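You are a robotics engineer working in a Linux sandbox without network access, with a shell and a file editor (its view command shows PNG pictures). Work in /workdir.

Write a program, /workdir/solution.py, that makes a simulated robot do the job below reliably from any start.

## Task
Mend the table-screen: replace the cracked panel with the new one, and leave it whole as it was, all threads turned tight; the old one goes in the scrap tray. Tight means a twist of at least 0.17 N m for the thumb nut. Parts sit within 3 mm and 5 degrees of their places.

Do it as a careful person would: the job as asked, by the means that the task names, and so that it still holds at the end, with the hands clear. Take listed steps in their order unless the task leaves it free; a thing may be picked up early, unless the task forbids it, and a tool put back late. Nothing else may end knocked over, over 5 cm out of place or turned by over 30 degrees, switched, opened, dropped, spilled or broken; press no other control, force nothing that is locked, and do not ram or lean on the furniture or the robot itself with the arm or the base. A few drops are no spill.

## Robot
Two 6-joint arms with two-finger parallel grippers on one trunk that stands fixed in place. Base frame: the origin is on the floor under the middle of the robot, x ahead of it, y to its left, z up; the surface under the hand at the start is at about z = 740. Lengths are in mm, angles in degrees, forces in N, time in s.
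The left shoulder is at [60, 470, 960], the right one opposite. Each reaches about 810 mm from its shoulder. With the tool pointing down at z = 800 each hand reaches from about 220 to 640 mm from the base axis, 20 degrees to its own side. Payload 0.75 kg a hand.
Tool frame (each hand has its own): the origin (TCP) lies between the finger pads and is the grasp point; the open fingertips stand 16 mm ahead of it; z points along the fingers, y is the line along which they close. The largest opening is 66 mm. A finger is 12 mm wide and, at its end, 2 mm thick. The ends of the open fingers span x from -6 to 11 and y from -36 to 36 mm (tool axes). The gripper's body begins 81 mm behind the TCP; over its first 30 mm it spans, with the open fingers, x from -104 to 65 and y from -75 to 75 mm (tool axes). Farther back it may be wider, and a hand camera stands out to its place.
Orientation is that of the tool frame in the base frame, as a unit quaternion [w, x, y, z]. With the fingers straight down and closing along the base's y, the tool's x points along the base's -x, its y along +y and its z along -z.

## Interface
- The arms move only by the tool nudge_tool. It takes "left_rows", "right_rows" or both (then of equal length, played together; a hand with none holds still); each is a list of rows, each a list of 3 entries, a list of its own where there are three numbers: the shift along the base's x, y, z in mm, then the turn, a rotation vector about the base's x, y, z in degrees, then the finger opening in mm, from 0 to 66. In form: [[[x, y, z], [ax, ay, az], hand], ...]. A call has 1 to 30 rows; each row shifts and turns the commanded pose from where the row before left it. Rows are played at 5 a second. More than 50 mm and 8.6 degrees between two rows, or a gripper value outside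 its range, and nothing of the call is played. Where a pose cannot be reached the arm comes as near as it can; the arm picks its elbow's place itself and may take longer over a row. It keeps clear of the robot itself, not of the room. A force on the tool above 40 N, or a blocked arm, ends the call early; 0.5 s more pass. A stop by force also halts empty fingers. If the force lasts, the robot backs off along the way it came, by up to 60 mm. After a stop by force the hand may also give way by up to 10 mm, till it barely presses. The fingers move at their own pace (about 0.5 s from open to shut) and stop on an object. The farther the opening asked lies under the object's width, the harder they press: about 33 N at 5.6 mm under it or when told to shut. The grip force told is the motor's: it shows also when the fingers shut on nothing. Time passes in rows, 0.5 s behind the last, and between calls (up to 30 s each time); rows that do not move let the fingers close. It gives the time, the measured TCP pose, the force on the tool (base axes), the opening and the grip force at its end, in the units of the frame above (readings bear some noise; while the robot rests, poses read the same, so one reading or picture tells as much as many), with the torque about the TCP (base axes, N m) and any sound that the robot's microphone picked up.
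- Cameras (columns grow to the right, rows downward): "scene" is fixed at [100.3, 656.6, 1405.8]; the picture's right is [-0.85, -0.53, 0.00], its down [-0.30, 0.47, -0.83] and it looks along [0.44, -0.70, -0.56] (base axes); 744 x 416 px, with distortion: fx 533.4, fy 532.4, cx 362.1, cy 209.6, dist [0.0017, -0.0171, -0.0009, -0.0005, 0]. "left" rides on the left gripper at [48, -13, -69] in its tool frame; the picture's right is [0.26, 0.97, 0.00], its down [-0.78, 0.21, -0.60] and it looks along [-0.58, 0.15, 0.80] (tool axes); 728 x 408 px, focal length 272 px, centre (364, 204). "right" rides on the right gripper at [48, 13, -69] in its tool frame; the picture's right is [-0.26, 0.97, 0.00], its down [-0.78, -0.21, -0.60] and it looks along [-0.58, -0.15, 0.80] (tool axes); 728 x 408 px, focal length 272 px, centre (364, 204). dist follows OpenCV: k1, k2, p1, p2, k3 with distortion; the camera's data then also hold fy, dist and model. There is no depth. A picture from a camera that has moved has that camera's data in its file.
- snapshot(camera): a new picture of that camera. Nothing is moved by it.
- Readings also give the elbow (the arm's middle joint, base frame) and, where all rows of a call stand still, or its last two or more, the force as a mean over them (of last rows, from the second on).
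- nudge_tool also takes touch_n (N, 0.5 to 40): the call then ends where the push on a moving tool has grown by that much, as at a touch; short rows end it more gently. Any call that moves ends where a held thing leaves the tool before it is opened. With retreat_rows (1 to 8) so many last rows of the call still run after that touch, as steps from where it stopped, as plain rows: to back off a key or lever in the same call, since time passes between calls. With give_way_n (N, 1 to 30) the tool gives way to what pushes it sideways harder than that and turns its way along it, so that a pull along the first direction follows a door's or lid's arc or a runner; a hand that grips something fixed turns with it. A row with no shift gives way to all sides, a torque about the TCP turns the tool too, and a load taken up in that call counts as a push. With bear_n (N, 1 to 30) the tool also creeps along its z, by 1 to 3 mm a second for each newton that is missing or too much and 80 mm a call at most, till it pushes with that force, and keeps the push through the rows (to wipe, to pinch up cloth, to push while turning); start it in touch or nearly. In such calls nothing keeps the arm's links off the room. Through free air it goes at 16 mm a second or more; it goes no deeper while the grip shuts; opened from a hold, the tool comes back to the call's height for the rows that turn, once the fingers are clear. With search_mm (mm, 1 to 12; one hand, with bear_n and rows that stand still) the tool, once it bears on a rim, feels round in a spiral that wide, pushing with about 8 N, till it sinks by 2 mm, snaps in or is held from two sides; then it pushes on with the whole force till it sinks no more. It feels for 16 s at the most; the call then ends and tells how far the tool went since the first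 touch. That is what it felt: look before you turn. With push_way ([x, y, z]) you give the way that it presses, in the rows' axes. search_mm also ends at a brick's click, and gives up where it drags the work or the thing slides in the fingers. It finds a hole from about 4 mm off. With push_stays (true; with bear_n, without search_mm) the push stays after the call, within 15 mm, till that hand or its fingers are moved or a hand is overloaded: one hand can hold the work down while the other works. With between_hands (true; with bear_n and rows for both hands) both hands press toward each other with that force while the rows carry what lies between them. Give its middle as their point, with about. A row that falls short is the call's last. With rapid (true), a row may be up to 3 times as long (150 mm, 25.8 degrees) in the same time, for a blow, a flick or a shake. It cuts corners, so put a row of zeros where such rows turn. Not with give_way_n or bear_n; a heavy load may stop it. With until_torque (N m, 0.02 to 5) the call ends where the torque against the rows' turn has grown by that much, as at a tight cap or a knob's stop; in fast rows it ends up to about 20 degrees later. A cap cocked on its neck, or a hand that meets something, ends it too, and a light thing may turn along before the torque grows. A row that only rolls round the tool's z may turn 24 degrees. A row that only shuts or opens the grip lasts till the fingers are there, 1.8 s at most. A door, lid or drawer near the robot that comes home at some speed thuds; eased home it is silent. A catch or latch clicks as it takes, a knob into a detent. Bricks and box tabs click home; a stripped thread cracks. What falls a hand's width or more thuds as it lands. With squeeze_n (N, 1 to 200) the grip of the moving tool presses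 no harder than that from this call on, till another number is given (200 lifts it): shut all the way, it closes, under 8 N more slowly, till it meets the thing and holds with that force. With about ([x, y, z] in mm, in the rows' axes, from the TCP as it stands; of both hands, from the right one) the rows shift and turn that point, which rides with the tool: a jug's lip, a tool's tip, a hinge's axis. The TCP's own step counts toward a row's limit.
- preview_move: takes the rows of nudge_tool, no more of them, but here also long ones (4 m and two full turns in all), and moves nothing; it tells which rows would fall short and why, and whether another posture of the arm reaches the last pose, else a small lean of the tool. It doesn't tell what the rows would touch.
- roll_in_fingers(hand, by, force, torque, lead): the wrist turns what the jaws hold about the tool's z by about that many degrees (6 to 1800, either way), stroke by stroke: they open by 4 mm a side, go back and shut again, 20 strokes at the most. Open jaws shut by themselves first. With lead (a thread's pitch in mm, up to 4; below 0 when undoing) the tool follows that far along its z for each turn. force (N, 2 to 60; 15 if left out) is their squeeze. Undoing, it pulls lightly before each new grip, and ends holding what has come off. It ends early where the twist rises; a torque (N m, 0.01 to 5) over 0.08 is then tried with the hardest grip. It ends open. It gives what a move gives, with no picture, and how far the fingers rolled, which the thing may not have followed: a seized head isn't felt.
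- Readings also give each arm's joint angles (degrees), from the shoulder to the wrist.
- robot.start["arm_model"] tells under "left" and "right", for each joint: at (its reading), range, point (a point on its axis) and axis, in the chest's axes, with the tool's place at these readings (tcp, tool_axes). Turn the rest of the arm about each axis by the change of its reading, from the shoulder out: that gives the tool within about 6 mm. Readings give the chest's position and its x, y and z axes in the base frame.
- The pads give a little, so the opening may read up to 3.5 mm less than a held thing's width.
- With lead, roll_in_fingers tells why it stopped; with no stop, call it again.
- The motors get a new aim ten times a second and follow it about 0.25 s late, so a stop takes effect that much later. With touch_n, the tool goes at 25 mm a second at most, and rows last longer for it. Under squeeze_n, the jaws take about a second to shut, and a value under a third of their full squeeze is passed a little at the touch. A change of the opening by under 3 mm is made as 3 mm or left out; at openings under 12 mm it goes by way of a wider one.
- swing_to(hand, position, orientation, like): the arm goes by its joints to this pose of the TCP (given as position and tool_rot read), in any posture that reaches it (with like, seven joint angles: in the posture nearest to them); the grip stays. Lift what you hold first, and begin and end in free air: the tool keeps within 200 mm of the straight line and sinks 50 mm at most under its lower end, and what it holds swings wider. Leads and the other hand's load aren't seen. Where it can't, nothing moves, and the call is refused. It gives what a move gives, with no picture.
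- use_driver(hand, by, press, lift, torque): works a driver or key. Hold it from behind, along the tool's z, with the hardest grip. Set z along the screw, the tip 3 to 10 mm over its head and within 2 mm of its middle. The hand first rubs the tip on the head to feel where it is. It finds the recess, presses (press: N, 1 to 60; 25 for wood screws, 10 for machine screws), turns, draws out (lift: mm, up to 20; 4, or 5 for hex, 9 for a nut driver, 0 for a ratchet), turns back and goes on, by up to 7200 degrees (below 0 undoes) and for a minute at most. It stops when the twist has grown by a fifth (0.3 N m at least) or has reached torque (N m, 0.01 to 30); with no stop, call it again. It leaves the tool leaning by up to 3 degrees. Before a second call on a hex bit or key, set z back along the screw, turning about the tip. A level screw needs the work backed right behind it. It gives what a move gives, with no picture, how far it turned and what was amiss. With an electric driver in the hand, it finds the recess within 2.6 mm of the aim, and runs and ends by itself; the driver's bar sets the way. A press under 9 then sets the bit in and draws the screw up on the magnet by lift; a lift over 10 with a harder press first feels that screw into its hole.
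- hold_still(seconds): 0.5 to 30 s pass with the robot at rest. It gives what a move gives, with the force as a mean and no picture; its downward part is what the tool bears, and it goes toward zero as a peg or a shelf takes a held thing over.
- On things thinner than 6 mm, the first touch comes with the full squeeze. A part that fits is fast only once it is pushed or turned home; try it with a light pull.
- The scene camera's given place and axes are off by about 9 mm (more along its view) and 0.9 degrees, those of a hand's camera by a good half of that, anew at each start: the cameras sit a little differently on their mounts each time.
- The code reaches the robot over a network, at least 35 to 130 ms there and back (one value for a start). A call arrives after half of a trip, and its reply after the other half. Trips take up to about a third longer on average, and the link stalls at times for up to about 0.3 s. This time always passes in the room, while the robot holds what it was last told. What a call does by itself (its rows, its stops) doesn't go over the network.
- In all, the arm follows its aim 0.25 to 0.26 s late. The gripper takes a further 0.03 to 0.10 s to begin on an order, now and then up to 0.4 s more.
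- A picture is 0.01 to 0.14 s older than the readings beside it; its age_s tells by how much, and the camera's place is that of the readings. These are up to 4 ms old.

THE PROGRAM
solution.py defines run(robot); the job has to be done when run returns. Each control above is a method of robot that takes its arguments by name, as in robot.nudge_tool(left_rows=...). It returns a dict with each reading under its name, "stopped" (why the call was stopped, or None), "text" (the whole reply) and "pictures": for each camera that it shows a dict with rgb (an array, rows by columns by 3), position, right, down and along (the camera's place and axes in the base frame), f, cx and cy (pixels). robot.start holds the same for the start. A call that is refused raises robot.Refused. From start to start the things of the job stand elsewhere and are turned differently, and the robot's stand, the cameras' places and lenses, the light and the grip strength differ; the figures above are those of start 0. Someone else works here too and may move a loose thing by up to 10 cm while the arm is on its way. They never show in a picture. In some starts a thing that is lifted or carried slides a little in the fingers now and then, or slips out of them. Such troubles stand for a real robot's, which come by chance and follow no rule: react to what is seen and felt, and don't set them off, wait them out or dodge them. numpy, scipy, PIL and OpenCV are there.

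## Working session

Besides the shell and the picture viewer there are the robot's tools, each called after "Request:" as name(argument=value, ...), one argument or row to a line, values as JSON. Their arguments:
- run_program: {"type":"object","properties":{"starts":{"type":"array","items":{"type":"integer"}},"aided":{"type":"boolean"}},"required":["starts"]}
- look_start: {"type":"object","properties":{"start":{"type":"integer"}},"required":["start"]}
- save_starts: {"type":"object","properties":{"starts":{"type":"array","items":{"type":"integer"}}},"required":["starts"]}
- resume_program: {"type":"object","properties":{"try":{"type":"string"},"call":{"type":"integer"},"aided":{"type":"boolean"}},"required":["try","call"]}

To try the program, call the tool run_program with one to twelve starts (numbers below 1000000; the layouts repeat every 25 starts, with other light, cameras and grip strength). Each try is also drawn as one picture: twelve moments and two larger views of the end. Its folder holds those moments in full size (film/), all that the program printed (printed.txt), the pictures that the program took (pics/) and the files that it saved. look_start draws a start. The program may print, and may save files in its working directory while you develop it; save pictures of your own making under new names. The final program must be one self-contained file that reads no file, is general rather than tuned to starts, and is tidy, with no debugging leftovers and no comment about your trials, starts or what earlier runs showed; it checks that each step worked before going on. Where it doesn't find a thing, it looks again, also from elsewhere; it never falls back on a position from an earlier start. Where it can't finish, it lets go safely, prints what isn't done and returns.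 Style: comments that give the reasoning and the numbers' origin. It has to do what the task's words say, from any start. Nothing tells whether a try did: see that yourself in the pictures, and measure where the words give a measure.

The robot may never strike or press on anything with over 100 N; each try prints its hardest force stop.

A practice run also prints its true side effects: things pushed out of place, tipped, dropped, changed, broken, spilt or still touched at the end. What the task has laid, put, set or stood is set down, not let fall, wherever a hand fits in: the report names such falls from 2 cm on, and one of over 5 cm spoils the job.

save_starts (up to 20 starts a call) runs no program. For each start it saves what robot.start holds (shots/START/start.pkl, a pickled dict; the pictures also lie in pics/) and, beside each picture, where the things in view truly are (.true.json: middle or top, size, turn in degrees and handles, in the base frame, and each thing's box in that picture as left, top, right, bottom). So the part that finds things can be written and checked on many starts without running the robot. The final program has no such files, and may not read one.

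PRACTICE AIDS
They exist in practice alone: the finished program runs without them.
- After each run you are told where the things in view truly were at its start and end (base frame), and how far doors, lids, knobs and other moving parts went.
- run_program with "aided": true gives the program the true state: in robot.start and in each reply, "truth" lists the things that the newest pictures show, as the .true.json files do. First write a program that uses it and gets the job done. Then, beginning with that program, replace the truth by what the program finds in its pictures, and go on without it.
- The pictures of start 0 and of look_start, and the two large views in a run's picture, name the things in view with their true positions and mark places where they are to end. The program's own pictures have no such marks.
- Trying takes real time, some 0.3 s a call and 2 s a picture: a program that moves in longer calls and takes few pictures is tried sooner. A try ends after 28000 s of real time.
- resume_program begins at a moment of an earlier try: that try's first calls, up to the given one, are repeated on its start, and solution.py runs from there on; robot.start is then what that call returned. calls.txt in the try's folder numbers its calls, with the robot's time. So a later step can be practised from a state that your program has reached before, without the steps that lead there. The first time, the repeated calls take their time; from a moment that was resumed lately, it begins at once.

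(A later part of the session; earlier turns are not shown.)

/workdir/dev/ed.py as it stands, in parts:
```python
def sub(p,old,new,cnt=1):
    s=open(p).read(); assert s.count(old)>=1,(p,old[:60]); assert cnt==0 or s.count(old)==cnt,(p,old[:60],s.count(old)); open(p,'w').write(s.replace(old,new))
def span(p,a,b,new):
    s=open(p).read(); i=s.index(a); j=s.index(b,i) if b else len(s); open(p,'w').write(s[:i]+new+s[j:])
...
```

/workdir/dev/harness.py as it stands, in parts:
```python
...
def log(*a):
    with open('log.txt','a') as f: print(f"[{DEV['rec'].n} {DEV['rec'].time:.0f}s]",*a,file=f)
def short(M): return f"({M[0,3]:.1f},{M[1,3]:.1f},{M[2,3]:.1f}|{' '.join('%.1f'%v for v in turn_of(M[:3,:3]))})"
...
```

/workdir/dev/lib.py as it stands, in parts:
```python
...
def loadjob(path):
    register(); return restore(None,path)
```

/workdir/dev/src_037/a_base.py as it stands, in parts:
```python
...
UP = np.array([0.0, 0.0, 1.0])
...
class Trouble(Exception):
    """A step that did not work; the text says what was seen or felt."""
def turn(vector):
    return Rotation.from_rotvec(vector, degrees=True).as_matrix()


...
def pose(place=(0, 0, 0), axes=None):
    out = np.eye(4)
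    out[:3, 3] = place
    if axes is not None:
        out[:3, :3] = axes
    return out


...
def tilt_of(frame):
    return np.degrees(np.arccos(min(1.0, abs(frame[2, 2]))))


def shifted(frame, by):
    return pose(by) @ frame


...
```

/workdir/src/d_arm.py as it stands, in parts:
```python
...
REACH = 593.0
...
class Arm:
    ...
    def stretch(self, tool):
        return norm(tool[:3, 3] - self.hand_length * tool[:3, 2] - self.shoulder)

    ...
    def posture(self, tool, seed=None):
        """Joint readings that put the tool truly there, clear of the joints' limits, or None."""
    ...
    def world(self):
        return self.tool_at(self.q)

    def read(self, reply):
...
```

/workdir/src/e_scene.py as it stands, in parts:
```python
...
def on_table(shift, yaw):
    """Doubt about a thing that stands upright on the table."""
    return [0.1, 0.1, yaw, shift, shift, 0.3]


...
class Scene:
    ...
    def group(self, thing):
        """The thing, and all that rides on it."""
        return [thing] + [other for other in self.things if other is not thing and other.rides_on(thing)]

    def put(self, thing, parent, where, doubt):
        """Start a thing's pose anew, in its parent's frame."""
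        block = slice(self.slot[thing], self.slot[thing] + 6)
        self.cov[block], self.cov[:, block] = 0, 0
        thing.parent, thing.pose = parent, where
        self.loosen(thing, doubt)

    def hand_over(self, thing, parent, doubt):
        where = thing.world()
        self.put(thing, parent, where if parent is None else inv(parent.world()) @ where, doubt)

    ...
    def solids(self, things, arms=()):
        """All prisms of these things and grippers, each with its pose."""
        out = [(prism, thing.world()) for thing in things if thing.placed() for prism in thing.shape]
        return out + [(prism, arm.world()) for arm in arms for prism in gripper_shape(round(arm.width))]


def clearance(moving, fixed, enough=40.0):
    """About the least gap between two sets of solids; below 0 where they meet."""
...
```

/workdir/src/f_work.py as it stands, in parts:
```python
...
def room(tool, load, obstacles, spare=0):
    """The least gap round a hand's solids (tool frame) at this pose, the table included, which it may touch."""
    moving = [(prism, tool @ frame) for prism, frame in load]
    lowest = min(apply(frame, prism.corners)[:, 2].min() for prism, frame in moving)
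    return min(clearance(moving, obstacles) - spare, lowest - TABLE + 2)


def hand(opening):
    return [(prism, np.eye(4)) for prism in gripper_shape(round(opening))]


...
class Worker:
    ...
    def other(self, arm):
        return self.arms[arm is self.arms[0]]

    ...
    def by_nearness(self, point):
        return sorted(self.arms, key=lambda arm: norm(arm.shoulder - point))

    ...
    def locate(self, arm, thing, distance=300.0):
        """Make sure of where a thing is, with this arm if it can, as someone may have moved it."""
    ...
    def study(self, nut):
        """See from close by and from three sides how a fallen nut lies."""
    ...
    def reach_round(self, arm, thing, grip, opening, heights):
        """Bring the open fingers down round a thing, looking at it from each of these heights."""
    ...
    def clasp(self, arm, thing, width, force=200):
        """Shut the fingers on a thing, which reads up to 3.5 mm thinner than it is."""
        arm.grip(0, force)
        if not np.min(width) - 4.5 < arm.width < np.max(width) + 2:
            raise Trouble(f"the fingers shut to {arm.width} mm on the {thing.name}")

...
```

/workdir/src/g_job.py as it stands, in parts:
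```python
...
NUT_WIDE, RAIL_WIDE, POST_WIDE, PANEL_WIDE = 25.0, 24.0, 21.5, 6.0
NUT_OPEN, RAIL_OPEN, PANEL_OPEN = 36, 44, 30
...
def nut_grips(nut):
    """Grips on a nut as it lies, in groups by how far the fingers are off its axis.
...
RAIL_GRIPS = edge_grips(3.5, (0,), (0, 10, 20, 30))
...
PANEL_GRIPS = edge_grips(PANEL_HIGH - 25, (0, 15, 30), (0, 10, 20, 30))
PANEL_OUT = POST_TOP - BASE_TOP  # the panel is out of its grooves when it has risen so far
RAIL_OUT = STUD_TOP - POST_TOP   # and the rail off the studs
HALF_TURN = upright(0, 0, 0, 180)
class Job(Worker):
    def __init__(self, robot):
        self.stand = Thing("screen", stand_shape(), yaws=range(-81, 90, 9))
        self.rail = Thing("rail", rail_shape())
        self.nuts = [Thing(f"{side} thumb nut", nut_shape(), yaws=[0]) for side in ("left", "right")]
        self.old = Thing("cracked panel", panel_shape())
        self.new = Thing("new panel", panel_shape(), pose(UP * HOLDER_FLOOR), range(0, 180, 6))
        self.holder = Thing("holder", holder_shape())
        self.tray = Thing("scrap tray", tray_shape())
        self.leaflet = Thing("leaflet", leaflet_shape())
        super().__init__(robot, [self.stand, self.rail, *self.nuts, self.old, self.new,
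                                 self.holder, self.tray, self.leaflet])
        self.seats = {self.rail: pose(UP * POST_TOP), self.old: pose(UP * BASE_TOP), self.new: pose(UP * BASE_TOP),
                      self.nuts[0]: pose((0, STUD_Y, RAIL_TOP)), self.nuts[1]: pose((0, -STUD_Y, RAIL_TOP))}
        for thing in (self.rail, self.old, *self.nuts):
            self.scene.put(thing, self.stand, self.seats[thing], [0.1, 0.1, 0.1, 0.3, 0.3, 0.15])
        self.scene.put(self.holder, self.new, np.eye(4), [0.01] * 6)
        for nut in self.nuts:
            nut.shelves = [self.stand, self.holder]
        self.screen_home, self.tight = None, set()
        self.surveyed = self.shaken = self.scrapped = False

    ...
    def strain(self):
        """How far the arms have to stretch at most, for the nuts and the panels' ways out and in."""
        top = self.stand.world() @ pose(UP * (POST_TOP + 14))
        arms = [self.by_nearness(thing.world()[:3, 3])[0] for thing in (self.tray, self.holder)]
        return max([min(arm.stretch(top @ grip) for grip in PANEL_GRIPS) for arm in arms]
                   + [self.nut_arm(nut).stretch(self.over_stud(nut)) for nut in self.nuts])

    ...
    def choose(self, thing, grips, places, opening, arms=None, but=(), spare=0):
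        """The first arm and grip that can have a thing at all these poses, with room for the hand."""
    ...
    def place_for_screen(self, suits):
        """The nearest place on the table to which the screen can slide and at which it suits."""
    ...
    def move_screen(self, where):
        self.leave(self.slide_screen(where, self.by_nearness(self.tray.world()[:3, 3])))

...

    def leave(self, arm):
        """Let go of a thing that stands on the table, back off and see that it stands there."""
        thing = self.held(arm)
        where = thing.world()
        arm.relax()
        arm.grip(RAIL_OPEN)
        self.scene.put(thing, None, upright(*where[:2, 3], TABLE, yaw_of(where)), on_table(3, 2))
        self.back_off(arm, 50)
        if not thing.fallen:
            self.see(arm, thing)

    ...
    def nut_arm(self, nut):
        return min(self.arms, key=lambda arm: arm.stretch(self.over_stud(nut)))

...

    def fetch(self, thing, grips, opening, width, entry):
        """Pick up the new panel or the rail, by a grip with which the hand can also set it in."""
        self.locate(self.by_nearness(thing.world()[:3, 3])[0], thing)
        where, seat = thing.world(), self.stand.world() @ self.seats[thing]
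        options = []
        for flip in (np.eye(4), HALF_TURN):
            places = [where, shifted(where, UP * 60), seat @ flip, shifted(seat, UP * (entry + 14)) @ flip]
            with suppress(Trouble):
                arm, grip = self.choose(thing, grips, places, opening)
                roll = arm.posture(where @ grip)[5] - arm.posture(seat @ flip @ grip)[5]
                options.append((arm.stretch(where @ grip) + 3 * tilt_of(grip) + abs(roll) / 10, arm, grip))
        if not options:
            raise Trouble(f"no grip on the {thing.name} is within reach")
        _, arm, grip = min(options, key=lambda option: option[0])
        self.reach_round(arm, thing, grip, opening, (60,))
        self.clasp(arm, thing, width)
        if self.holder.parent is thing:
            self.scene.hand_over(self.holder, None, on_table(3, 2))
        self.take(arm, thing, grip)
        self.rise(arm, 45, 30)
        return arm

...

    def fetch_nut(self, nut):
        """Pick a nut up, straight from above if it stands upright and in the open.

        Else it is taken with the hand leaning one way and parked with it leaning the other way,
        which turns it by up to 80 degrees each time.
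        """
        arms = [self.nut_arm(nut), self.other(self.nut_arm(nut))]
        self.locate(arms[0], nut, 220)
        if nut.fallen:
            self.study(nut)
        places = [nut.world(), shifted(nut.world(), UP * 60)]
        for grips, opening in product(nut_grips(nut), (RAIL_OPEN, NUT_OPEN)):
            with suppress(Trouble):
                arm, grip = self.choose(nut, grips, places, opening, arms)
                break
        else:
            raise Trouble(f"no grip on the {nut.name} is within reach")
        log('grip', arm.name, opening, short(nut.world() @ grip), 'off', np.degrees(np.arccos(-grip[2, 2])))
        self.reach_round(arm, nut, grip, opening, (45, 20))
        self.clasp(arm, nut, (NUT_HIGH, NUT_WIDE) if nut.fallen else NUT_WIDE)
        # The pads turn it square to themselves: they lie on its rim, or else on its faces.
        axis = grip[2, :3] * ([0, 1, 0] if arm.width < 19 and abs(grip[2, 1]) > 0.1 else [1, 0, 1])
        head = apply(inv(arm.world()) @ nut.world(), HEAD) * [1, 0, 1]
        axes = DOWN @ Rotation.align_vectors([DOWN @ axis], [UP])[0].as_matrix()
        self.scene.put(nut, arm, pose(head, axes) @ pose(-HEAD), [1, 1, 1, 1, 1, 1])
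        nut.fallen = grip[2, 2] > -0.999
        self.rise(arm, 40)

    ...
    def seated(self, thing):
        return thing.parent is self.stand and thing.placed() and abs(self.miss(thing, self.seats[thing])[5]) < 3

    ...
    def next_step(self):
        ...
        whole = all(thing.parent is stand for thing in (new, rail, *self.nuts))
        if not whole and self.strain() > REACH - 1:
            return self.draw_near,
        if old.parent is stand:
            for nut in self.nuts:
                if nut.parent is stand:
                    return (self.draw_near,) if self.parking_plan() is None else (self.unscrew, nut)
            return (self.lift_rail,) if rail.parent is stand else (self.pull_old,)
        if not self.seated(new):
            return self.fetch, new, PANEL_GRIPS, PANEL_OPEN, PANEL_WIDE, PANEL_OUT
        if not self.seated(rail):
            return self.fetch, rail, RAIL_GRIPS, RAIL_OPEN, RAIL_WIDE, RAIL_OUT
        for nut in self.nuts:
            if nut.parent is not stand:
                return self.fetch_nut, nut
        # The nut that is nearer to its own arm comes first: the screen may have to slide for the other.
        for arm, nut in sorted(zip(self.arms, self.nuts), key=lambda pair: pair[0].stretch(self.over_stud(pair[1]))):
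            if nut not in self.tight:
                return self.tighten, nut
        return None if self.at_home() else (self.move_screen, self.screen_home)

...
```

```bash
cd /workdir; cat dev/harness.py dev/e7.py dev/lib.py dev/ed.py; ls runs | tail -15; ls runs/044_start4 | head -50
```

```text
# ---- development harness ----
import pickle, time, os, sys
np.set_printoptions(precision=2,suppress=True,linewidth=220)
class Rec:
    def __init__(s,robot,n=0): s.r=robot; s.start=robot.start; s.Refused=robot.Refused; s.n=n; s.time=robot.start.get('time',0); s.truth=robot.start.get('truth')
    def __getattr__(s,name):
        if name.startswith('_') or name=='r': raise AttributeError(name)
        def call(**k):
            s.n+=1; r=getattr(s.r,name)(**k); s.time=r.get('time',s.time); s.last=r
            if r.get('truth'): s.truth=r['truth']
            CALLS.append((s.n,name,{a:b for a,b in k.items()},{a:b for a,b in r.items() if a not in('pictures','text','truth')},[l for l in r['text'].split('\n') if not l.startswith(('left','right','time:','chest'))]))
            return r
        return call
    def __getstate__(s): return dict(n=s.n,time=s.time)
    def __setstate__(s,d): s.__dict__.update(d)
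AB={'left thumb nut':'nutL','right thumb nut':'nutR','cracked panel':'old','new panel':'new','scrap tray':'tray'}
CALLS=[]; LAGS=[]; DEV={}
def log(*a):
    with open('log.txt','a') as f: print(f"[{DEV['rec'].n} {DEV['rec'].time:.0f}s]",*a,file=f)
def short(M): return f"({M[0,3]:.1f},{M[1,3]:.1f},{M[2,3]:.1f}|{' '.join('%.1f'%v for v in turn_of(M[:3,:3]))})"
def truth(name):
    t=DEV['rec'].truth or []; t=t if isinstance(t,list) else t['things']
    return [(x['centre'],x.get('yaw'),x.get('tilt')) for x in t if x['name']==name and 'centre' in x]
def overlay(scene,arm,shot,things,text=''):
    im=np.uint8(shot.rgb).copy(); o,own=scene.outline(arm,shot,things)
    if len(own):
        way,found=shot.find_edges(o,2)
        for p,w,f in zip(o.pixels,way,found): cv2.circle(im,tuple(np.int32(p*16)),14,(0,0,255) if f and abs(w)<1.2 else (255,0,0),-1,cv2.LINE_AA,4)
    cv2.putText(im,text,(4,400),0,.42,(255,255,0),1,cv2.LINE_AA); return im
_fit=Scene.fit
def fit_logged(self,arm,shot,things,*a,**k):
    n=DEV['rec'].n; DEV['k']=DEV.get('k',0)+1; tag=f"{n:04d}_{DEV['k']%100:02d}{arm.name[0]}"
    if DEV.get('dump',True):
        keep=self.__dict__.pop('shot',None)
        pickle.dump((self,self.arms.index(arm),[self.things.index(t) for t in things],cv2.imencode('.png',np.uint8(shot.rgb))[1]),open(f'L{tag}.pkl','wb'))
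        self.shot=keep
    t=time.process_time(); sh=_fit(self,arm,shot,things,*a,**k)
    txt=('%.2f ' if sh else 'FAIL %.2f ')%self.share+' '.join(f"{AB.get(t.name,t.name)}:{v:.2f}/{self.seen[t]:.0f}" for t,v in self.shares.items() if self.seen[t]>0)
    if DEV.get('verbose',True): log('  fit',arm.name[0],txt,f's{self.surprise:.1f}',*[f'{AB.get(t.name,t.name)}{short(t.pose)}' for t in things if not isinstance(t.parent,Thing)])
    cv2.imwrite(f'L{tag}.jpg',overlay(self,arm,shot,things,tag+' '+txt)[...,::-1],[1,88]); return sh
Scene.fit=fit_logged
_follow=Arm.follow
def follow_logged(self,path,*a,**k):
    _follow(self,path,*a,**k)
    if DEV.get('moves'): log('  move',self.name[0],len(path),'miss',between(self.tool_at(path[-1]),self.world()))
Arm.follow=follow_logged
def finish(): pickle.dump((CALLS,LAGS),open('calls.pkl','wb'))
def checkpoint(obj,name):
    sc=getattr(obj,'scene',obj); keep=sc.__dict__.pop('shot',None)
    pickle.dump(obj,open(f'ck_{name}.pkl','wb')); sc.shot=keep; log('CHECKPOINT',name)
def restore(robot,path):
    class U(pickle.Unpickler):
        def find_class(s,m,n): return globals()[n] if n in globals() and not m.startswith(('numpy','scipy','builtins')) else super().find_class(m,n)
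    obj=U(open(path,'rb')).load(); rec=getattr(obj,'scene',obj).robot
    if robot is not None: rec.r=robot; rec.start=robot.start; rec.Refused=robot.Refused; rec.truth=robot.start.get('truth')
    if hasattr(obj,'nuts') and not hasattr(obj.stand,'fallen'):
        for t in obj.scene.things: t.fallen=False; t.shelves=[obj.stand,obj.holder] if t in obj.nuts else []
    for a in getattr(obj,'arms',[]): a.__dict__.setdefault('missed',[])
    if hasattr(obj,'leaflet'): obj.leaflet.shape=leaflet_shape()
    DEV['rec']=rec; return obj
def register():
    import types
    m=sys.modules['solmod']=types.ModuleType('solmod')
    for n,c in list(globals().items()):
        if isinstance(c,type) and c.__module__==__name__: c.__module__='solmod'; setattr(m,n,c)
real_run=run
def run(robot):
    register()
    try: exp(robot)
    except Exception as e:
        import traceback; log(traceback.format_exc()); print('CRASH',repr(e)[:150])
    finally: finish()

def report(job,*names):
    log('EST',*[f"{t.name}{short(t.world())}" for t in job.scene.things if t.placed() and t.name in names])
def report(job):
    log('EST',*[f"{AB.get(t.name,t.name)}{short(t.world())}" for t in job.scene.things if t.placed() and t.parent is None and t.name not in('leaflet','holder')])
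STOP=open('/workdir/dev/stop.txt').read().split()
DROPS=eval(open('/workdir/dev/drops.txt').read() or '{}')
class Stop(BaseException): pass
def begin_step(job,step):
    DEV['steps']=DEV.get('steps',0)+1; DEV['job']=job
    if step[0].__name__ in STOP and DEV['steps']>1: raise Stop
    checkpoint(job,f"{DEV['rec'].n}"); log('STEP',step[0].__name__,*[getattr(a,'name','') for a in step[1:]])
def note_trouble(job,e):
    log('TROUBLE',e); DEV['troubles']=DEV.get('troubles',0)+1; job.shaken=True; checkpoint(job,f"{DEV['rec'].n}t")
    if DEV['troubles']>(6 if DROPS else 4) and not os.path.exists('/workdir/dev/nolimit'): raise Stop
_travel=Worker.travel
def travel_dropping(self,arm,goal):
    thing=self.held(arm)
    if thing is not None:
        count=self.__dict__.setdefault('carries',{}); key=AB.get(thing.name,thing.name)+('+' if self.new.parent is self.stand else '-'); count[key]=count.get(key,0)+1
        if key in DROPS and count[key]==1:
            path=self.route(arm,goal) or self.route(arm,goal,8)
            part=DROPS[key] if DROPS[key] is not None else np.random.default_rng().uniform(*((0.1,0.5) if '+' in key else (0.3,0.9)))
            arm.follow(path[:max(1,int(part*len(path)))]); log('TEST DROP',key,part,short(thing.world()))
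            w=arm.width; arm.grip(min(66,w+12)); arm.grip(0); raise Trouble('test drop')
    _travel(self,arm,goal)
Worker.travel=travel_dropping
def exp(robot):
    global Job
    if robot.start.get('time',0)>0:
        job=restore(robot,open('/workdir/dev/resume.txt').read().strip()); job.calibrate=lambda:job.__dict__.pop('calibrate')
        real=Job
        def once(r):
            global Job
            Job=real; return job
        Job=once
    else:
        DEV['rec']=Rec(robot)
        if 'by_new' in DROPS:
            c=truth('new panel'); key=DROPS['by_new'].get(tuple(int(v) for v in c[0][0][:2])) if c else None
            DROPS.clear(); DROPS.update({k:None for k in (key or '').split()}); log('DROPS',DROPS)
    try: real_run(DEV['rec'])
    except Stop: print('stopped')
    report(DEV['job'])
import sys,glob,pickle,types
exec(''.join(open(f).read() for f in sorted(glob.glob('/workdir/src/*.py')))+open('/workdir/dev/harness.py').read(),globals())
class Fake:
    def __init__(s,n): s.start=pickle.load(open(f'/workdir/shots/{n}/start.pkl','rb')); s.Refused=Exception
def loadfit(path):
    class U(pickle.Unpickler):
        def find_class(s,m,n): return globals()[n] if n in globals() and not m.startswith(('numpy','scipy','builtins')) else super().find_class(m,n)
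    sc,ai,ti,png=U(open(path,'rb')).load(); arm=sc.arms[ai]; DEV['rec']=sc.robot
    if not hasattr(arm.camera,'table'): arm.camera.table=ref_of(int(path.split('start')[1].split('/')[0]),arm.name)
    [setattr(t,'shape',holder_shape()) for t in sc.things if t.name=='holder']
    return sc,arm,Shot(arm.camera,cv2.imdecode(png,1),arm.width),[sc.things[k] for k in ti]

@lru_cache
def ref_of(n,name): return Arm(Fake(n),name).camera.table
def loadjob(path):
    register(); return restore(None,path)
def sub(p,old,new,cnt=1):
    s=open(p).read(); assert s.count(old)>=1,(p,old[:60]); assert cnt==0 or s.count(old)==cnt,(p,old[:60],s.count(old)); open(p,'w').write(s.replace(old,new))
def span(p,a,b,new):
    s=open(p).read(); i=s.index(a); j=s.index(b,i) if b else len(s); open(p,'w').write(s[:i]+new+s[j:])
B,C,A,S,W,J=['/workdir/src/%s.py'%n for n in('b_shapes','c_camera','d_arm','e_scene','f_work','g_job')]
042_start21
042_start22
043_start19
044_start1
044_start16
044_start19
044_start2
044_start20
044_start21
044_start22
044_start23
044_start24
044_start3
044_start4
044_start6
L0016_01r.jpg
L0016_01r.pkl
L0018_02r.jpg
L0018_02r.pkl
L0021_03l.jpg
L0021_03l.pkl
L0023_04l.jpg
L0023_04l.pkl
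L0026_05r.jpg
L0026_05r.pkl
L0030_06r.jpg
L0030_06r.pkl
L0033_07l.jpg
L0033_07l.pkl
L0036_08r.jpg
L0036_08r.pkl
L0040_09r.jpg
L0040_09r.pkl
L0045_10r.jpg
L0045_10r.pkl
L0047_11r.jpg
L0047_11r.pkl
L0049_12r.jpg
L0049_12r.pkl
L0051_13r.jpg
L0051_13r.pkl
L0056_14r.jpg
L0056_14r.pkl
L0059_15l.jpg
L0059_15l.pkl
L0062_16l.jpg
L0062_16l.pkl
L0066_17l.jpg
L0066_17l.pkl
L0072_18l.jpg
L0072_18l.pkl
L0077_19l.jpg
L0077_19l.pkl
L0082_20l.jpg
L0082_20l.pkl
L0089_21l.jpg
L0089_21l.pkl
L0094_22l.jpg
L0094_22l.pkl
L0102_23l.jpg
L0102_23l.pkl
L0107_24l.jpg
L0107_24l.pkl
L0115_25l.jpg
L0115_25l.pkl
```

```bash
cd /workdir; grep -v '  fit' runs/044_start4/log.txt | tail -30; for s in 20 22 1 3; do echo; echo == $s; grep -v '  fit\|stroke\|twist' runs/044_start$s/log.txt | grep -A12 'TEST DROP\|reach' | cut -c1-220 | head -30; done
```

```text
[308 787s] STEP recover
[314 795s] CHECKPOINT 314
[314 795s] STEP fetch rail    
[316 799s] TROUBLE no grip on the rail is within reach
[316 799s] CHECKPOINT 316t
[316 799s] CHECKPOINT 316
[316 799s] STEP recover
[322 807s] CHECKPOINT 322
[322 807s] STEP fetch rail    
[324 812s] TROUBLE no grip on the rail is within reach
[324 812s] CHECKPOINT 324t
[324 812s] CHECKPOINT 324
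[324 812s] STEP recover
[330 821s] CHECKPOINT 330
[330 821s] STEP fetch rail    
[332 827s] TROUBLE no grip on the rail is within reach
[332 827s] CHECKPOINT 332t
[332 827s] CHECKPOINT 332
[332 827s] STEP recover
[338 835s] CHECKPOINT 338
[338 835s] STEP fetch rail    
[340 839s] TROUBLE no grip on the rail is within reach
[340 839s] CHECKPOINT 340t
[340 839s] CHECKPOINT 340
[340 839s] STEP recover
[346 847s] CHECKPOINT 346
[346 847s] STEP fetch rail    
[348 852s] TROUBLE no grip on the rail is within reach
[348 852s] CHECKPOINT 348t
[348 852s] EST screen(367.0,106.5,739.8|0.3 -0.4 4.8) rail(506.0,117.8,739.7|-0.0 0.0 172.3) nutL(371.4,370.7,740.1|-0.0 -0.0 90.5) nutR(359.4,421.3,740.1|-0.0 0.0 90.1) tray(420.8,-134.7,739.6|-0.1 0.0 -0.1)

== 20
[103 277s] TEST DROP nutL- 0.4305025602920439 (384.0,65.0,937.2|0.1 0.1 -28.8)
[105 279s] TROUBLE test drop
[105 279s] CHECKPOINT 105t
[105 279s] CHECKPOINT 105
[105 279s] STEP recover
[111 287s] CHECKPOINT 111
[111 287s] STEP fetch_nut left thumb nut
[117 302s]   lies [0.42 0.59 0.46 0.49 0.57 0.45 0.89 0.93 0.88 0.47 0.56 0.48 0.36 0.55 0.39 0.59 0.7  0.45 0.47 0.45 0.28 0.27 0.37 0.46 0.57 0.53 0.51 0.45 0.44 0.47 0.56 0.52 0.53 0.42 0.43 0.55 0.43 0.51]
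[117 302s] lie 7 [0.7  0.88 0.89 0.93] [16  8  6  7] [([376.0, 130.0, 752.0], -172.0, 90), ([442.0, -91.0, 899.0], -88.0, 0)]
[119 321s]   lies [0.61 0.73 0.59 0.73 0.69 0.68 1.1  0.9  0.96 0.62 0.64 0.47 0.61 0.64 0.53 0.79 0.84 0.68 0.63 0.64 0.34 0.42 0.61 0.58 0.51 0.68 0.84 0.81 0.65 0.65 0.66 0.74 0.72 0.7  0.7  0.75 0.78 0.53]
[119 321s] lie 6 [1.55 1.83 1.85 1.99] [16  7  8  6] [([376.0, 130.0, 752.0], -172.0, 90), ([442.0, -91.0, 899.0], -88.0, 0)]
[121 342s]   lies [0.59 0.65 0.3  0.38 0.38 0.45 0.94 0.97 0.91 0.49 0.42 0.52 0.27 0.35 0.39 0.4  0.65 0.47 0.35 0.3  0.39 0.4  0.52 0.55 0.58 0.57 0.53 0.57 0.54 0.5  0.58 0.43 0.53 0.53 0.59 0.58 0.59 0.3 ]
[121 342s] lie 6 [2.19 2.76 2.81 2.92] [16  8  7  6] [([376.0, 130.0, 752.0], -172.0, 90), ([442.0, -91.0, 899.0], -88.0, 0)]
[121 342s] TROUBLE no grip on the left thumb nut is within reach
[121 342s] CHECKPOINT 121t
[121 342s] CHECKPOINT 121
[121 342s] STEP recover
[127 370s] CHECKPOINT 127
[127 370s] STEP fetch_nut left thumb nut
[131 380s]   lies [0.48 0.6  0.53 0.4  0.5  0.35 0.81 0.92 0.89 0.3  0.4  0.49 0.45 0.34 0.46 0.56 0.56 0.64 0.55 0.51 0.24 0.37 0.21 0.46 0.44 0.33 0.42 0.47 0.46 0.46 0.41 0.57 0.45 0.39 0.55 0.39 0.41 0.4 ]
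[131 380s] lie 7 [0.64 0.81 0.89 0.92] [17  6  8  7] [([376.0, 130.0, 752.0], -172.0, 90), ([442.0, -91.0, 899.0], -88.0, 0)]
[133 399s]   lies [0.73 0.84 0.58 0.65 0.78 0.73 0.91 0.98 0.87 0.74 0.63 0.39 0.64 0.71 0.55 0.73 0.83 0.67 0.54 0.58 0.39 0.51 0.59 0.36 0.56 0.7  0.8  0.89 0.76 0.64 0.67 0.76 0.74 0.67 0.71 0.71 0.73 0.51]
[133 399s] lie 7 [1.44 1.72 1.76 1.89] [1 6 8 7] [([376.0, 130.0, 752.0], -172.0, 90), ([442.0, -91.0, 899.0], -88.0, 0)]
[135 416s]   lies [0.59 0.65 0.26 0.39 0.41 0.46 0.94 0.99 0.95 0.46 0.37 0.51 0.27 0.28 0.27 0.48 0.62 0.46 0.31 0.36 0.36 0.42 0.52 0.54 0.61 0.56 0.56 0.49 0.49 0.52 0.53 0.48 0.53 0.56 0.6  0.62 0.53 0.36]
[135 416s] lie 7 [2.09 2.66 2.71 2.88] [1 6 8 7] [([376.0, 130.0, 752.0], -172.0, 90), ([442.0, -91.0, 899.0], -88.0, 0)]
[135 416s] TROUBLE no grip on the left thumb nut is within reach
[135 416s] CHECKPOINT 135t
[135 416s] CHECKPOINT 135
[135 416s] STEP recover
[141 446s] CHECKPOINT 141

== 22
[113 298s] TEST DROP nutL- 0.43387815024710474 (374.1,115.9,940.6|-0.1 -0.3 -30.4)
[115 300s] TROUBLE test drop
[115 300s] CHECKPOINT 115t
[115 300s] CHECKPOINT 115
[115 300s] STEP recover
[121 308s] CHECKPOINT 121
[121 308s] STEP fetch_nut left thumb nut
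[125 321s]   lies [1.03 0.93 0.55 0.49 0.47 0.46 0.48 0.54 0.63 0.59 0.57 0.43 0.38 0.37 0.41 0.47 0.49 0.51 0.56 0.53 0.66 0.64 0.72 0.69 0.66 0.71 0.72 0.78 0.78 0.71 0.7  0.7  0.72 0.6  0.62 0.69 0.64 0.58]
[125 321s] lie 0 [0.78 0.78 0.93 1.03] [28 27  1  0] [([390.0, 187.0, 747.0], -73.0, 0), ([429.0, -54.0, 899.0], -90.0, 0)]
[127 345s]   lies [1.3  0.97 0.8  0.92 0.89 0.73 0.64 0.55 0.38 0.65 0.68 0.75 0.81 0.91 0.68 0.71 0.7  0.43 0.6  0.56 0.51 0.44 0.55 0.58 0.6  0.65 0.72 0.83 0.85 0.82 0.9  0.9  0.82 0.8  0.8  0.64 0.6  0.54]
[127 345s] lie 0 [1.61 1.63 1.9  2.32] [27 28  1  0] [([390.0, 187.0, 747.0], -73.0, 0), ([429.0, -54.0, 899.0], -90.0, 0)]
[129 364s]   lies [1.35 1.09 0.73 0.65 0.5  0.57 0.43 0.36 0.44 0.66 0.8  0.8  0.77 0.58 0.49 0.3  0.35 0.44 0.66 0.69 0.66 0.57 0.59 0.65 0.79 0.86 0.83 0.76 0.88 0.91 0.91 0.83 0.86 0.82 0.81 0.6  0.65 0.54]
[129 364s] lie 0 [2.5  2.51 2.98 3.67] [30 28  1  0] [([390.0, 187.0, 747.0], -73.0, 0), ([429.0, -54.0, 899.0], -90.0, 0)]
[129 364s] TROUBLE no grip on the left thumb nut is within reach
[129 364s] CHECKPOINT 129t
[129 364s] CHECKPOINT 129
[129 364s] STEP recover
[135 395s] CHECKPOINT 135
[135 395s] STEP fetch_nut left thumb nut
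[139 410s]   lies [1.37 1.17 0.62 0.56 0.56 0.44 0.57 0.43 0.58 0.68 0.56 0.54 0.46 0.45 0.47 0.55 0.55 0.58 0.71 0.58 0.71 0.73 0.89 0.9  0.7  0.81 0.78 0.86 0.86 0.87 0.84 0.87 0.79 0.68 0.71 0.66 0.64 0.63]
[139 410s] lie 0 [0.89 0.9  1.17 1.37] [22 23  1  0] [([390.0, 187.0, 747.0], -73.0, 0), ([429.0, -54.0, 899.0], -90.0, 0)]
[141 429s]   lies [1.32 1.   0.77 0.91 0.89 0.78 0.68 0.59 0.42 0.58 0.67 0.69 0.88 0.91 0.71 0.7  0.65 0.43 0.63 0.59 0.44 0.55 0.55 0.54 0.56 0.66 0.77 0.85 0.85 0.82 0.94 0.94 0.85 0.85 0.86 0.69 0.62 0.57]
[141 429s] lie 0 [1.78 1.81 2.16 2.69] [30 31  1  0] [([390.0, 187.0, 747.0], -73.0, 0), ([429.0, -54.0, 899.0], -90.0, 0)]
[143 450s]   lies [1.37 1.07 0.68 0.64 0.47 0.44 0.41 0.37 0.5  0.56 0.79 0.85 0.69 0.59 0.47 0.37 0.41 0.46 0.67 0.69 0.64 0.57 0.58 0.61 0.82 0.86 0.77 0.69 0.88 0.88 0.91 0.81 0.78 0.82 0.79 0.61 0.61 0.59]
[143 450s] lie 0 [2.61 2.69 3.24 4.06] [31 30  1  0] [([390.0, 187.0, 747.0], -73.0, 0), ([429.0, -54.0, 899.0], -90.0, 0)]
[143 450s] TROUBLE no grip on the left thumb nut is within reach
[143 450s] CHECKPOINT 143t
[143 450s] CHECKPOINT 143
[143 450s] STEP recover
[149 477s] CHECKPOINT 149

== 1
[176 473s] TEST DROP nutR- 0.56456296488601 (390.4,273.5,973.0|0.1 -0.1 -54.1)
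[178 475s] TROUBLE test drop
[178 475s] CHECKPOINT 178t
[178 475s] CHECKPOINT 178
[178 475s] STEP recover
[184 484s] CHECKPOINT 184
[184 484s] STEP fetch_nut right thumb nut
[188 498s]   lies [1.32 0.93 0.84 0.72 0.76 0.53 0.59 0.65 0.71 0.84 0.97 0.85 0.69 0.76 0.58 0.39 0.63 0.65 0.82 0.97 0.58 0.6  0.77 0.82 0.88 0.94 0.94 0.9  0.95 0.91 0.79 0.95 0.93 0.81 0.68 0.5  0.59 0.6 ]
[188 498s] lie 0 [0.95 0.97 0.97 1.32] [28 10 19  0] [([381.0, 409.0, 747.0], 28.0, 0), ([391.0, 272.0, 747.0], -117.0, 0)]
[190 521s]   lies [1.29 0.96 0.93 0.97 0.79 0.81 0.59 0.5  0.46 0.71 0.72 0.91 0.97 0.79 0.75 0.57 0.61 0.6  0.77 0.72 0.57 0.6  0.63 0.57 0.64 0.82 0.8  0.9  0.84 0.94 0.95 0.82 0.87 0.94 0.86 0.83 0.76 0.62]
[190 521s] lie 0 [1.81 1.85 1.89 2.61] [32 29  1  0] [([381.0, 409.0, 747.0], 28.0, 0), ([391.0, 272.0, 747.0], -117.0, 0)]
[192 541s]   lies [1.37 1.11 0.62 0.55 0.59 0.49 0.39 0.34 0.5  0.58 0.5  0.66 0.59 0.52 0.34 0.38 0.43 0.4  0.76 0.63 0.52 0.58 0.71 0.86 0.94 0.86 0.87 0.93 0.94 0.85 0.78 0.9  0.93 0.88 0.7  0.44 0.6  0.7 ]
[192 541s] lie 0 [2.74 2.74 3.   3.97] [28 32  1  0] [([381.0, 409.0, 747.0], 28.0, 0), ([391.0, 272.0, 747.0], -117.0, 0)]
[192 541s] TROUBLE no grip on the right thumb nut is within reach
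[192 541s] CHECKPOINT 192t
[192 541s] CHECKPOINT 192
[192 541s] STEP recover
[198 574s] CHECKPOINT 198
[198 574s] STEP fetch_nut right thumb nut
[202 586s]   lies [1.31 0.95 0.87 0.7  0.75 0.46 0.47 0.65 0.68 0.83 0.93 0.9  0.7  0.73 0.53 0.43 0.58 0.73 0.89 0.96 0.59 0.58 0.78 0.78 0.87 0.97 0.91 0.87 0.95 0.97 0.83 0.88 0.9  0.74 0.64 0.52 0.61 0.62]
[202 586s] lie 0 [0.96 0.97 0.97 1.31] [19 29 25  0] [([381.0, 409.0, 747.0], 28.0, 0), ([391.0, 272.0, 747.0], -117.0, 0)]
[204 607s]   lies [1.28 0.9  0.88 0.93 0.9  0.75 0.54 0.5  0.53 0.69 0.75 0.85 0.84 0.75 0.72 0.58 0.52 0.62 0.81 0.77 0.6  0.51 0.68 0.62 0.74 0.8  0.85 0.89 0.88 0.9  0.95 0.85 0.94 0.92 0.85 0.77 0.67 0.66]
[204 607s] lie 0 [1.84 1.85 1.87 2.58] [32  1 29  0] [([381.0, 409.0, 747.0], 28.0, 0), ([391.0, 272.0, 747.0], -117.0, 0)]
[206 629s]   lies [1.34 1.12 0.65 0.66 0.57 0.43 0.45 0.36 0.43 0.47 0.47 0.63 0.58 0.61 0.37 0.47 0.5  0.69 0.64 0.65 0.55 0.57 0.75 0.78 0.89 0.79 0.9  0.93 0.91 0.82 0.85 0.86 0.93 0.83 0.63 0.57 0.55 0.52]
[206 629s] lie 0 [2.74 2.77 2.97 3.93] [28 32  1  0] [([381.0, 409.0, 747.0], 28.0, 0), ([391.0, 272.0, 747.0], -117.0, 0)]
[206 629s] TROUBLE no grip on the right thumb nut is within reach
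[206 629s] CHECKPOINT 206t
[206 629s] CHECKPOINT 206
[206 629s] STEP recover
[212 659s] CHECKPOINT 212

== 3
[256 637s] TROUBLE the left arm can't reach [435. -28. 998.]
[256 637s] CHECKPOINT 256t
[256 637s] CHECKPOINT 256
[256 637s] STEP recover
[261 650s] CHECKPOINT 261
[261 650s] STEP set_in left
[268 671s] seen [  4.91   0.74   0.5   -0.55   6.39 115.21] [108.32 122.1 ]
[271 678s] seen [  4.22   0.56  -0.3   -1.71   3.52 125.53] [119.61 131.44]
[277 687s] seen [  3.97   0.28   0.06   0.37   4.62 118.07] [112.49 123.64]
[280 695s] seen [  0.45   0.29   0.03   0.36   1.19 104.92] [104.29 105.55]
[282 700s] seen [-0.18  0.47  0.08  0.17  0.05 56.93] [57.18 56.68]
[284 706s] seen [ 0.08 -0.3  -0.16  0.67  0.16 -0.35] [-0.47 -0.24]
[288 712s] free [-0.15 -0.03  0.07 -0.03 -0.   -0.74]
```

```bash
cd /workdir; grep -v '  fit\|stroke' runs/044_start4/log.txt | grep -B12 -A8 'TEST DROP' | cut -c1-200; cat > /tmp/t.py <<'E'
exec(open('/workdir/dev/lib.py').read())
job=loadjob('/workdir/runs/044_start4/ck_308t.pkl')
print(short(job.leaflet.world()),short(job.stand.world()),short(job.rail.world()))
for arm in job.arms:
  for g in RAIL_GRIPS:
    t=job.rail.world()@g
    print(arm.name,short(t),round(arm.stretch(t)),round(arm.stretch(shifted(t,UP*60))),[ (o.name,round(room(t,hand(44),job.scene.solids([o])),1)) for o in (job.stand,job.new,job.leaflet)])
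E
OMP_NUM_THREADS=1 python3 /tmp/t.py; ls runs/044_start4/*.png runs/044_start4/film | head -20
```

```text
[255 646s] STEP set_in left
[266 693s] seen [  0.06  -0.07  -0.05   1.14  -0.82 131.03] [130.94 131.11]
[269 697s] seen [  3.88  -0.11  -0.01   1.32   4.81 129.82] [124.37 135.27]
[275 707s] seen [  4.18   0.04   0.13   0.21   4.43 116.92] [111.06 122.78]
[278 714s] seen [ -0.05   0.     0.02   1.09   0.42 108.04] [108.11 107.97]
[280 720s] seen [ 0.3   0.33 -0.2  -0.29  0.79 60.02] [59.61 60.44]
[282 726s] seen [ 0.21 -0.07  0.02  0.37  1.08  0.24] [-0.05  0.54]
[286 731s] free [-0.11  0.11 -0.01  0.1  -0.06 -0.53]
[286 731s] CHECKPOINT 286
[286 731s] STEP fetch rail    
[295 760s] CHECKPOINT 295
[295 760s] STEP set_in left
[296 767s] TEST DROP rail+ 0.13874014242426608 (485.2,118.6,930.6|0.2 -0.1 179.8)
[298 769s] TROUBLE test drop
[298 769s] CHECKPOINT 298t
[298 769s] CHECKPOINT 298
[298 769s] STEP recover
[306 783s] CHECKPOINT 306
[306 783s] STEP fetch rail    
[308 787s] TROUBLE no grip on the rail is within reach
[308 787s] CHECKPOINT 308t
(489.5,88.5,740.0|0.0 -0.0 -0.6) (366.4,106.8,738.7|0.4 -0.3 4.9) (505.6,118.0,739.9|0.0 0.0 172.3)
left (505.2,114.6,758.9|-135.5 -118.4 0.0) 570 573 [('screen', np.float64(4.9)), ('new panel', np.float64(4.9)), ('leaflet', np.float64(0.3))]
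left (506.1,121.5,758.9|118.4 -135.5 -0.0) 566 569 [('screen', np.float64(4.9)), ('new panel', np.float64(4.9)), ('leaflet', np.float64(-0.3))]
left (504.8,111.9,758.0|-130.3 -113.9 -11.4) 590 592 [('screen', np.float64(3.9)), ('new panel', np.float64(3.9)), ('leaflet', np.float64(1.9))]
left (506.4,124.1,758.0|113.3 -129.7 9.9) 548 551 [('screen', np.float64(3.9)), ('new panel', np.float64(3.9)), ('leaflet', np.float64(-2.9))]
left (504.5,109.5,756.8|-124.6 -108.8 -22.0) 611 612 [('screen', np.float64(3.0)), ('new panel', np.float64(3.0)), ('leaflet', np.float64(1.0))]
left (506.8,126.5,756.8|107.8 -123.4 19.0) 533 535 [('screen', np.float64(3.0)), ('new panel', np.float64(3.0)), ('leaflet', np.float64(-14.1))]
left (504.2,107.3,755.1|-118.4 -103.4 -31.7) 632 632 [('screen', np.float64(2.2)), ('new panel', np.float64(2.2)), ('leaflet', np.float64(-1.2))]
left (507.1,128.7,755.1|102.1 -116.8 27.3) 521 521 [('screen', np.float64(2.2)), ('new panel', np.float64(2.2)), ('leaflet', np.float64(-26.1))]
right (505.2,114.6,758.9|-135.5 -118.4 0.0) 735 737 [('screen', np.float64(4.9)), ('new panel', np.float64(4.9)), ('leaflet', np.float64(0.3))]
right (506.1,121.5,758.9|118.4 -135.5 -0.0) 741 743 [('screen', np.float64(4.9)), ('new panel', np.float64(4.9)), ('leaflet', np.float64(-0.3))]
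right (504.8,111.9,758.0|-130.3 -113.9 -11.4) 702 704 [('screen', np.float64(3.9)), ('new panel', np.float64(3.9)), ('leaflet', np.float64(1.9))]
right (506.4,124.1,758.0|113.3 -129.7 9.9) 773 775 [('screen', np.float64(3.9)), ('new panel', np.float64(3.9)), ('leaflet', np.float64(-2.9))]
right (504.5,109.5,756.8|-124.6 -108.8 -22.0) 672 673 [('screen', np.float64(3.0)), ('new panel', np.float64(3.0)), ('leaflet', np.float64(1.0))]
right (506.8,126.5,756.8|107.8 -123.4 19.0) 806 807 [('screen', np.float64(3.0)), ('new panel', np.float64(3.0)), ('leaflet', np.float64(-14.1))]
right (504.2,107.3,755.1|-118.4 -103.4 -31.7) 644 644 [('screen', np.float64(2.2)), ('new panel', np.float64(2.2)), ('leaflet', np.float64(-1.2))]
right (507.1,128.7,755.1|102.1 -116.8 27.3) 836 836 [('screen', np.float64(2.2)), ('new panel', np.float64(2.2)), ('leaflet', np.float64(-26.1))]
runs/044_start4/film.png

runs/044_start4/film:
00_0s.png
01_38s.png
02_76s.png
03_138s.png
04_177s.png
05_232s.png
06_292s.png
07_364s.png
08_453s.png
09_564s.png
10_696s.png
11_852s.png
```

```bash
cd /workdir; cp -r src dev/src_044; cat > /tmp/p.py <<'E'
exec(open('/workdir/dev/ed.py').read())
sub(J,'''        self.screen_home, self.tight = None, set()
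''','''        self.screen_home, self.tight, self.put_off = None, set(), set()
''')
sub(J,'''    def leave(self, arm):
''','''    def make_room(self, thing, hold):
        """Slide the screen away from a thing that could be taken so (arm, grip, opening) but for it."""
        if hold is None:
            raise Trouble(f"no grip on the {thing.name} is within reach")
        _, grip, opening = hold
        hands = [(prism, thing.world() @ grip @ pose(-UP * back))
                 for prism in gripper_shape(opening) for back in (0, 45)]
        self.move_screen(self.place_for_screen(
            lambda: self.strain() < REACH - 8
            and clearance(hands, self.scene.solids(self.scene.group(self.stand)), 15) >= 15))

    def leave(self, arm):
''')
span(J,'    def fetch(self, thing','        self.reach_round(arm, thing, grip, opening, (60,))','''    def hold_for_seat(self, thing, but=()):
        """Arm, grip and opening with which the new panel or the rail can be taken and set in, or None."""
        grips, wide, entry = ((RAIL_GRIPS, RAIL_OPEN, RAIL_OUT) if thing is self.rail
                              else (PANEL_GRIPS, PANEL_OPEN, PANEL_OUT))
        where, seat = thing.world(), self.stand.world() @ self.seats[thing]
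        options = []
        for flip, opening in product((np.eye(4), HALF_TURN), (wide, wide - 8)):
            places = [where, shifted(where, UP * 60), seat @ flip, shifted(seat, UP * (entry + 14)) @ flip]
            with suppress(Trouble):
                arm, grip = self.choose(thing, grips, places, opening, but=but)
                roll = arm.posture(where @ grip)[5] - arm.posture(seat @ flip @ grip)[5]
                cost = arm.stretch(where @ grip) + 3 * tilt_of(grip) + abs(roll) / 10
                options.append(((-opening, cost), (arm, grip, opening)))
        return min(options, key=lambda option: option[0])[1] if options else None

    def fetch(self, thing):
        """Pick up the new panel or the rail."""
        self.locate(self.by_nearness(thing.world()[:3, 3])[0], thing)
        hold = self.hold_for_seat(thing)
        if hold is None:
            return self.make_room(thing, self.hold_for_seat(thing, [self.stand]))
        arm, grip, opening = hold
''')
sub(J,'''        self.clasp(arm, thing, width)
        if self.holder''','''        self.clasp(arm, thing, RAIL_WIDE if thing is self.rail else PANEL_WIDE)
        if self.holder''')
sub(J,'''        if not self.seated(new):
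            return self.fetch, new, PANEL_GRIPS, PANEL_OPEN, PANEL_WIDE, PANEL_OUT
        if not self.seated(rail):
            return self.fetch, rail, RAIL_GRIPS, RAIL_OPEN, RAIL_WIDE, RAIL_OUT
''','''        for thing in (new, rail):
            if not self.seated(thing):
                return self.fetch, thing
''')
sub(J,'''    def fetch_nut(self, nut):
''','''    def nut_hold(self, nut, but=()):
        """The best arm, grip and opening for picking a nut up, or None."""
        arms = [self.nut_arm(nut), self.other(self.nut_arm(nut))]
        places = [nut.world(), shifted(nut.world(), UP * 60)]
        for grips, opening in product(nut_grips(nut), (RAIL_OPEN, NUT_OPEN)):
            with suppress(Trouble):
                return *self.choose(nut, grips, places, opening, arms, but), opening
        return None

    def fetch_nut(self, nut):
''')
span(J,'''        arms = [self.nut_arm(nut), self.other(self.nut_arm(nut))]
        self.locate(arms[0], nut, 220)''',"        log('grip'",'''        self.locate(self.nut_arm(nut), nut, 220)
        if nut.fallen:
            self.study(nut)
        hold = self.nut_hold(nut)
        if hold is None:
            # A nut that has fallen beside the new panel is in the open once that has left its holder.
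            if self.seated(self.new) and self.seated(self.rail):
                self.make_room(nut, self.nut_hold(nut, [self.stand]))
            self.put_off.add(nut)
            return
        self.put_off.discard(nut)
        arm, grip, opening = hold
''')
sub(J,'''            if nut.fallen:
                return self.fetch_nut, nut
''','''            if nut.fallen and nut not in self.put_off:
                return self.fetch_nut, nut
''')
sub('/workdir/dev/harness.py',"    for a in getattr(obj,'arms',[]): a.__dict__","    obj.__dict__.setdefault('put_off',set())\n    for a in getattr(obj,'arms',[]): a.__dict__")
E
python3 /tmp/p.py; cat > /tmp/t.py <<'E'
exec(open('/workdir/dev/lib.py').read())
import time
def show(h): return None if h is None else (h[0].name,short(h[1]),h[2])
job=loadjob('/workdir/runs/044_start4/ck_308t.pkl')
print(show(job.hold_for_seat(job.rail)))
for p,k in (('20/ck_121t',0),('22/ck_129t',0),('1/ck_192t',1)):
    job=loadjob(f'/workdir/runs/044_start{p}.pkl'); nut=job.nuts[k]
    print(p,short(job.stand.world()),short(job.holder.world()),short(nut.world()))
    t=time.time(); print(' now',show(job.nut_hold(nut)),time.time()-t)
    job.scene.hand_over(job.holder,None,on_table(3,2))
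    job.scene.put(job.old,job.tray,pose(UP*7,turn([0,90,0])),[1]*6)
    job.scene.put(job.new,job.stand,job.seats[job.new],[1]*6)
    t=time.time(); print(' later',show(job.nut_hold(nut)),time.time()-t)
    h=job.nut_hold(nut,[job.stand]); print(' no screen',show(h))
    job.move_screen=lambda w: print('  move to',short(w))
    t=time.time()
    try: job.make_room(nut,h)
    except Trouble as e: print(e)
    print(time.time()-t)
E
OMP_NUM_THREADS=1 python3 /tmp/t.py
```

```text
('left', '(0.0,3.5,19.0|127.3 -127.3 -0.0)', 36)
20/ck_121t (437.5,2.4,740.4|0.1 -0.1 2.9) (427.4,176.1,748.0|0.0 -0.0 106.5) (374.5,127.0,752.1|-76.2 64.6 76.2)
 now None 8.9374840259552
 later ('left', '(-11.1,4.7,9.7|83.7 39.0 39.0)', 44) 5.013185501098633
 no screen ('left', '(-11.9,1.4,9.3|-89.3 52.5 -75.0)', 44)
  move to (276.2,-31.2,740.0|0.0 -0.0 1.1)
1.345935344696045
22/ck_129t (427.5,37.5,740.5|0.1 -0.2 0.7) (369.4,263.4,748.0|0.0 -0.0 72.5) (388.0,190.4,739.9|0.0 -0.0 0.6)
 now None 5.208961009979248
 later ('left', '(0.1,7.2,19.4|115.8 -116.9 20.4)', 44) 1.554107904434204
 no screen ('left', '(0.0,0.0,19.0|45.7 -174.1 -0.0)', 44)
  move to (295.0,28.1,740.0|0.1 -0.0 0.6)
0.9165868759155273
1/ck_192t (375.4,100.1,740.2|-0.0 -0.0 0.2) (454.5,310.6,747.9|-0.0 0.0 100.3) (389.9,273.8,740.0|0.0 -0.0 -0.4)
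 now None 4.939027309417725
 later ('left', '(6.2,3.7,19.4|42.1 -154.9 7.4)', 44) 1.4517426490783691
 no screen ('left', '(0.0,0.0,19.0|47.3 -173.7 -0.0)', 44)
  move to (328.4,57.2,740.0|0.0 0.0 0.1)
0.21087121963500977
```

```bash
cd /workdir; grep -B22 'TROUBLE' runs/044_start3/log.txt | cut -c1-200; cat > /tmp/t.py <<'E'
exec(open('/workdir/dev/lib.py').read())
job=loadjob('/workdir/runs/044_start3/ck_256t.pkl'); arm=job.arms[0]
print(arm.q,arm.stretch(arm.world()),short(arm.world()),short(job.stand.world()),short(job.new.pose),job.strain(), arm.limits, arm.missed)
E
OMP_NUM_THREADS=1 python3 /tmp/t.py
```

```text
[211 513s]   fit r 1.00 tray:1.00/26 s1.1 tray(375.8,-298.5,739.8|-0.0 0.0 0.0)
[213 518s]   fit r 0.98 screen:0.97/80 old:0.99/56 s1.1 screen(435.2,-32.3,739.3|0.1 0.1 -1.6)
[216 526s]   fit r 0.92 screen:0.88/35 old:0.97/35 s1.1 screen(435.7,-32.4,739.1|0.1 0.1 -1.6)
[219 536s] CHECKPOINT 219
[219 536s] STEP lay_in_tray right
[219 536s] laying (24, 70) 90 [40, 40, 18, 7, 11, 24]
[221 546s]   fit r 1.00 tray:1.00/9 s0.4 tray(375.6,-299.4,739.8|-0.0 0.0 -0.1)
[227 555s] foot (1.2,-70.6,2.7|-15.8 15.4 89.1)
[233 570s]   fit r 1.00 tray:1.00/26 s0.7 tray(374.9,-298.9,739.7|-0.0 0.1 -0.0)
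[233 570s] lies 0.5965578
[233 570s] CHECKPOINT 233
[233 570s] STEP fetch new panel    
[236 579s]   fit l 0.88 new:0.88/79 s0.3 new(340.8,155.1,748.0|-0.0 0.0 103.2)
[239 588s]   fit l 1.00 new:1.00/32 s0.5 new(340.3,154.3,748.0|-0.0 0.0 103.0)
[243 597s] CHECKPOINT 243
[243 597s] STEP set_in left
[248 616s]   fit r 0.88 new:0.82/118 screen:0.98/66 s2.6 new(-41.4,1.7,98.7|-112.4 110.5 -28.7) screen(435.3,-32.6,739.9|0.1 0.2 -1.2)
[250 627s]   fit r 0.97 new:0.97/92 screen:0.96/55 s5.3 new(-41.5,0.3,99.0|-111.4 110.9 -28.2) screen(435.2,-33.1,739.6|0.2 0.1 -1.6)
[253 633s]   fit r 0.93 new:0.94/94 screen:0.92/71 s2.0 new(-42.2,0.1,99.1|-111.1 111.2 -28.5) screen(435.2,-33.1,739.4|0.2 0.0 -1.6)
[253 633s] seen [ -0.01   0.3    0.33   0.36   0.65 132.91] [132.93 132.9 ]
[256 637s]   fit r 0.94 new:0.92/95 screen:0.96/65 s1.3 new(-42.5,0.0,99.4|-110.8 111.4 -28.2) screen(435.1,-33.3,739.3|0.2 -0.1 -1.6)
[256 637s] seen [  4.77   0.82   0.47  -0.8    5.94 116.26] [109.57 122.96]
[256 637s] TROUBLE the left arm can't reach [435. -28. 998.]
[ 46.52  51.53  25.41  20.52  85.29 140.41] 601.4183304552404 (436.0,-26.8,983.7|112.6 -114.9 22.7) (435.1,-33.3,739.3|0.2 -0.1 -1.6) (-42.5,0.0,99.4|-110.8 111.4 -28.2) 588.9932496116194 [[-175.  175.]
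 [-104.   70.]
 [   2.  178.]
 [-175.  175.]
 [-105.  126.]
 [-175.  175.]] []
```

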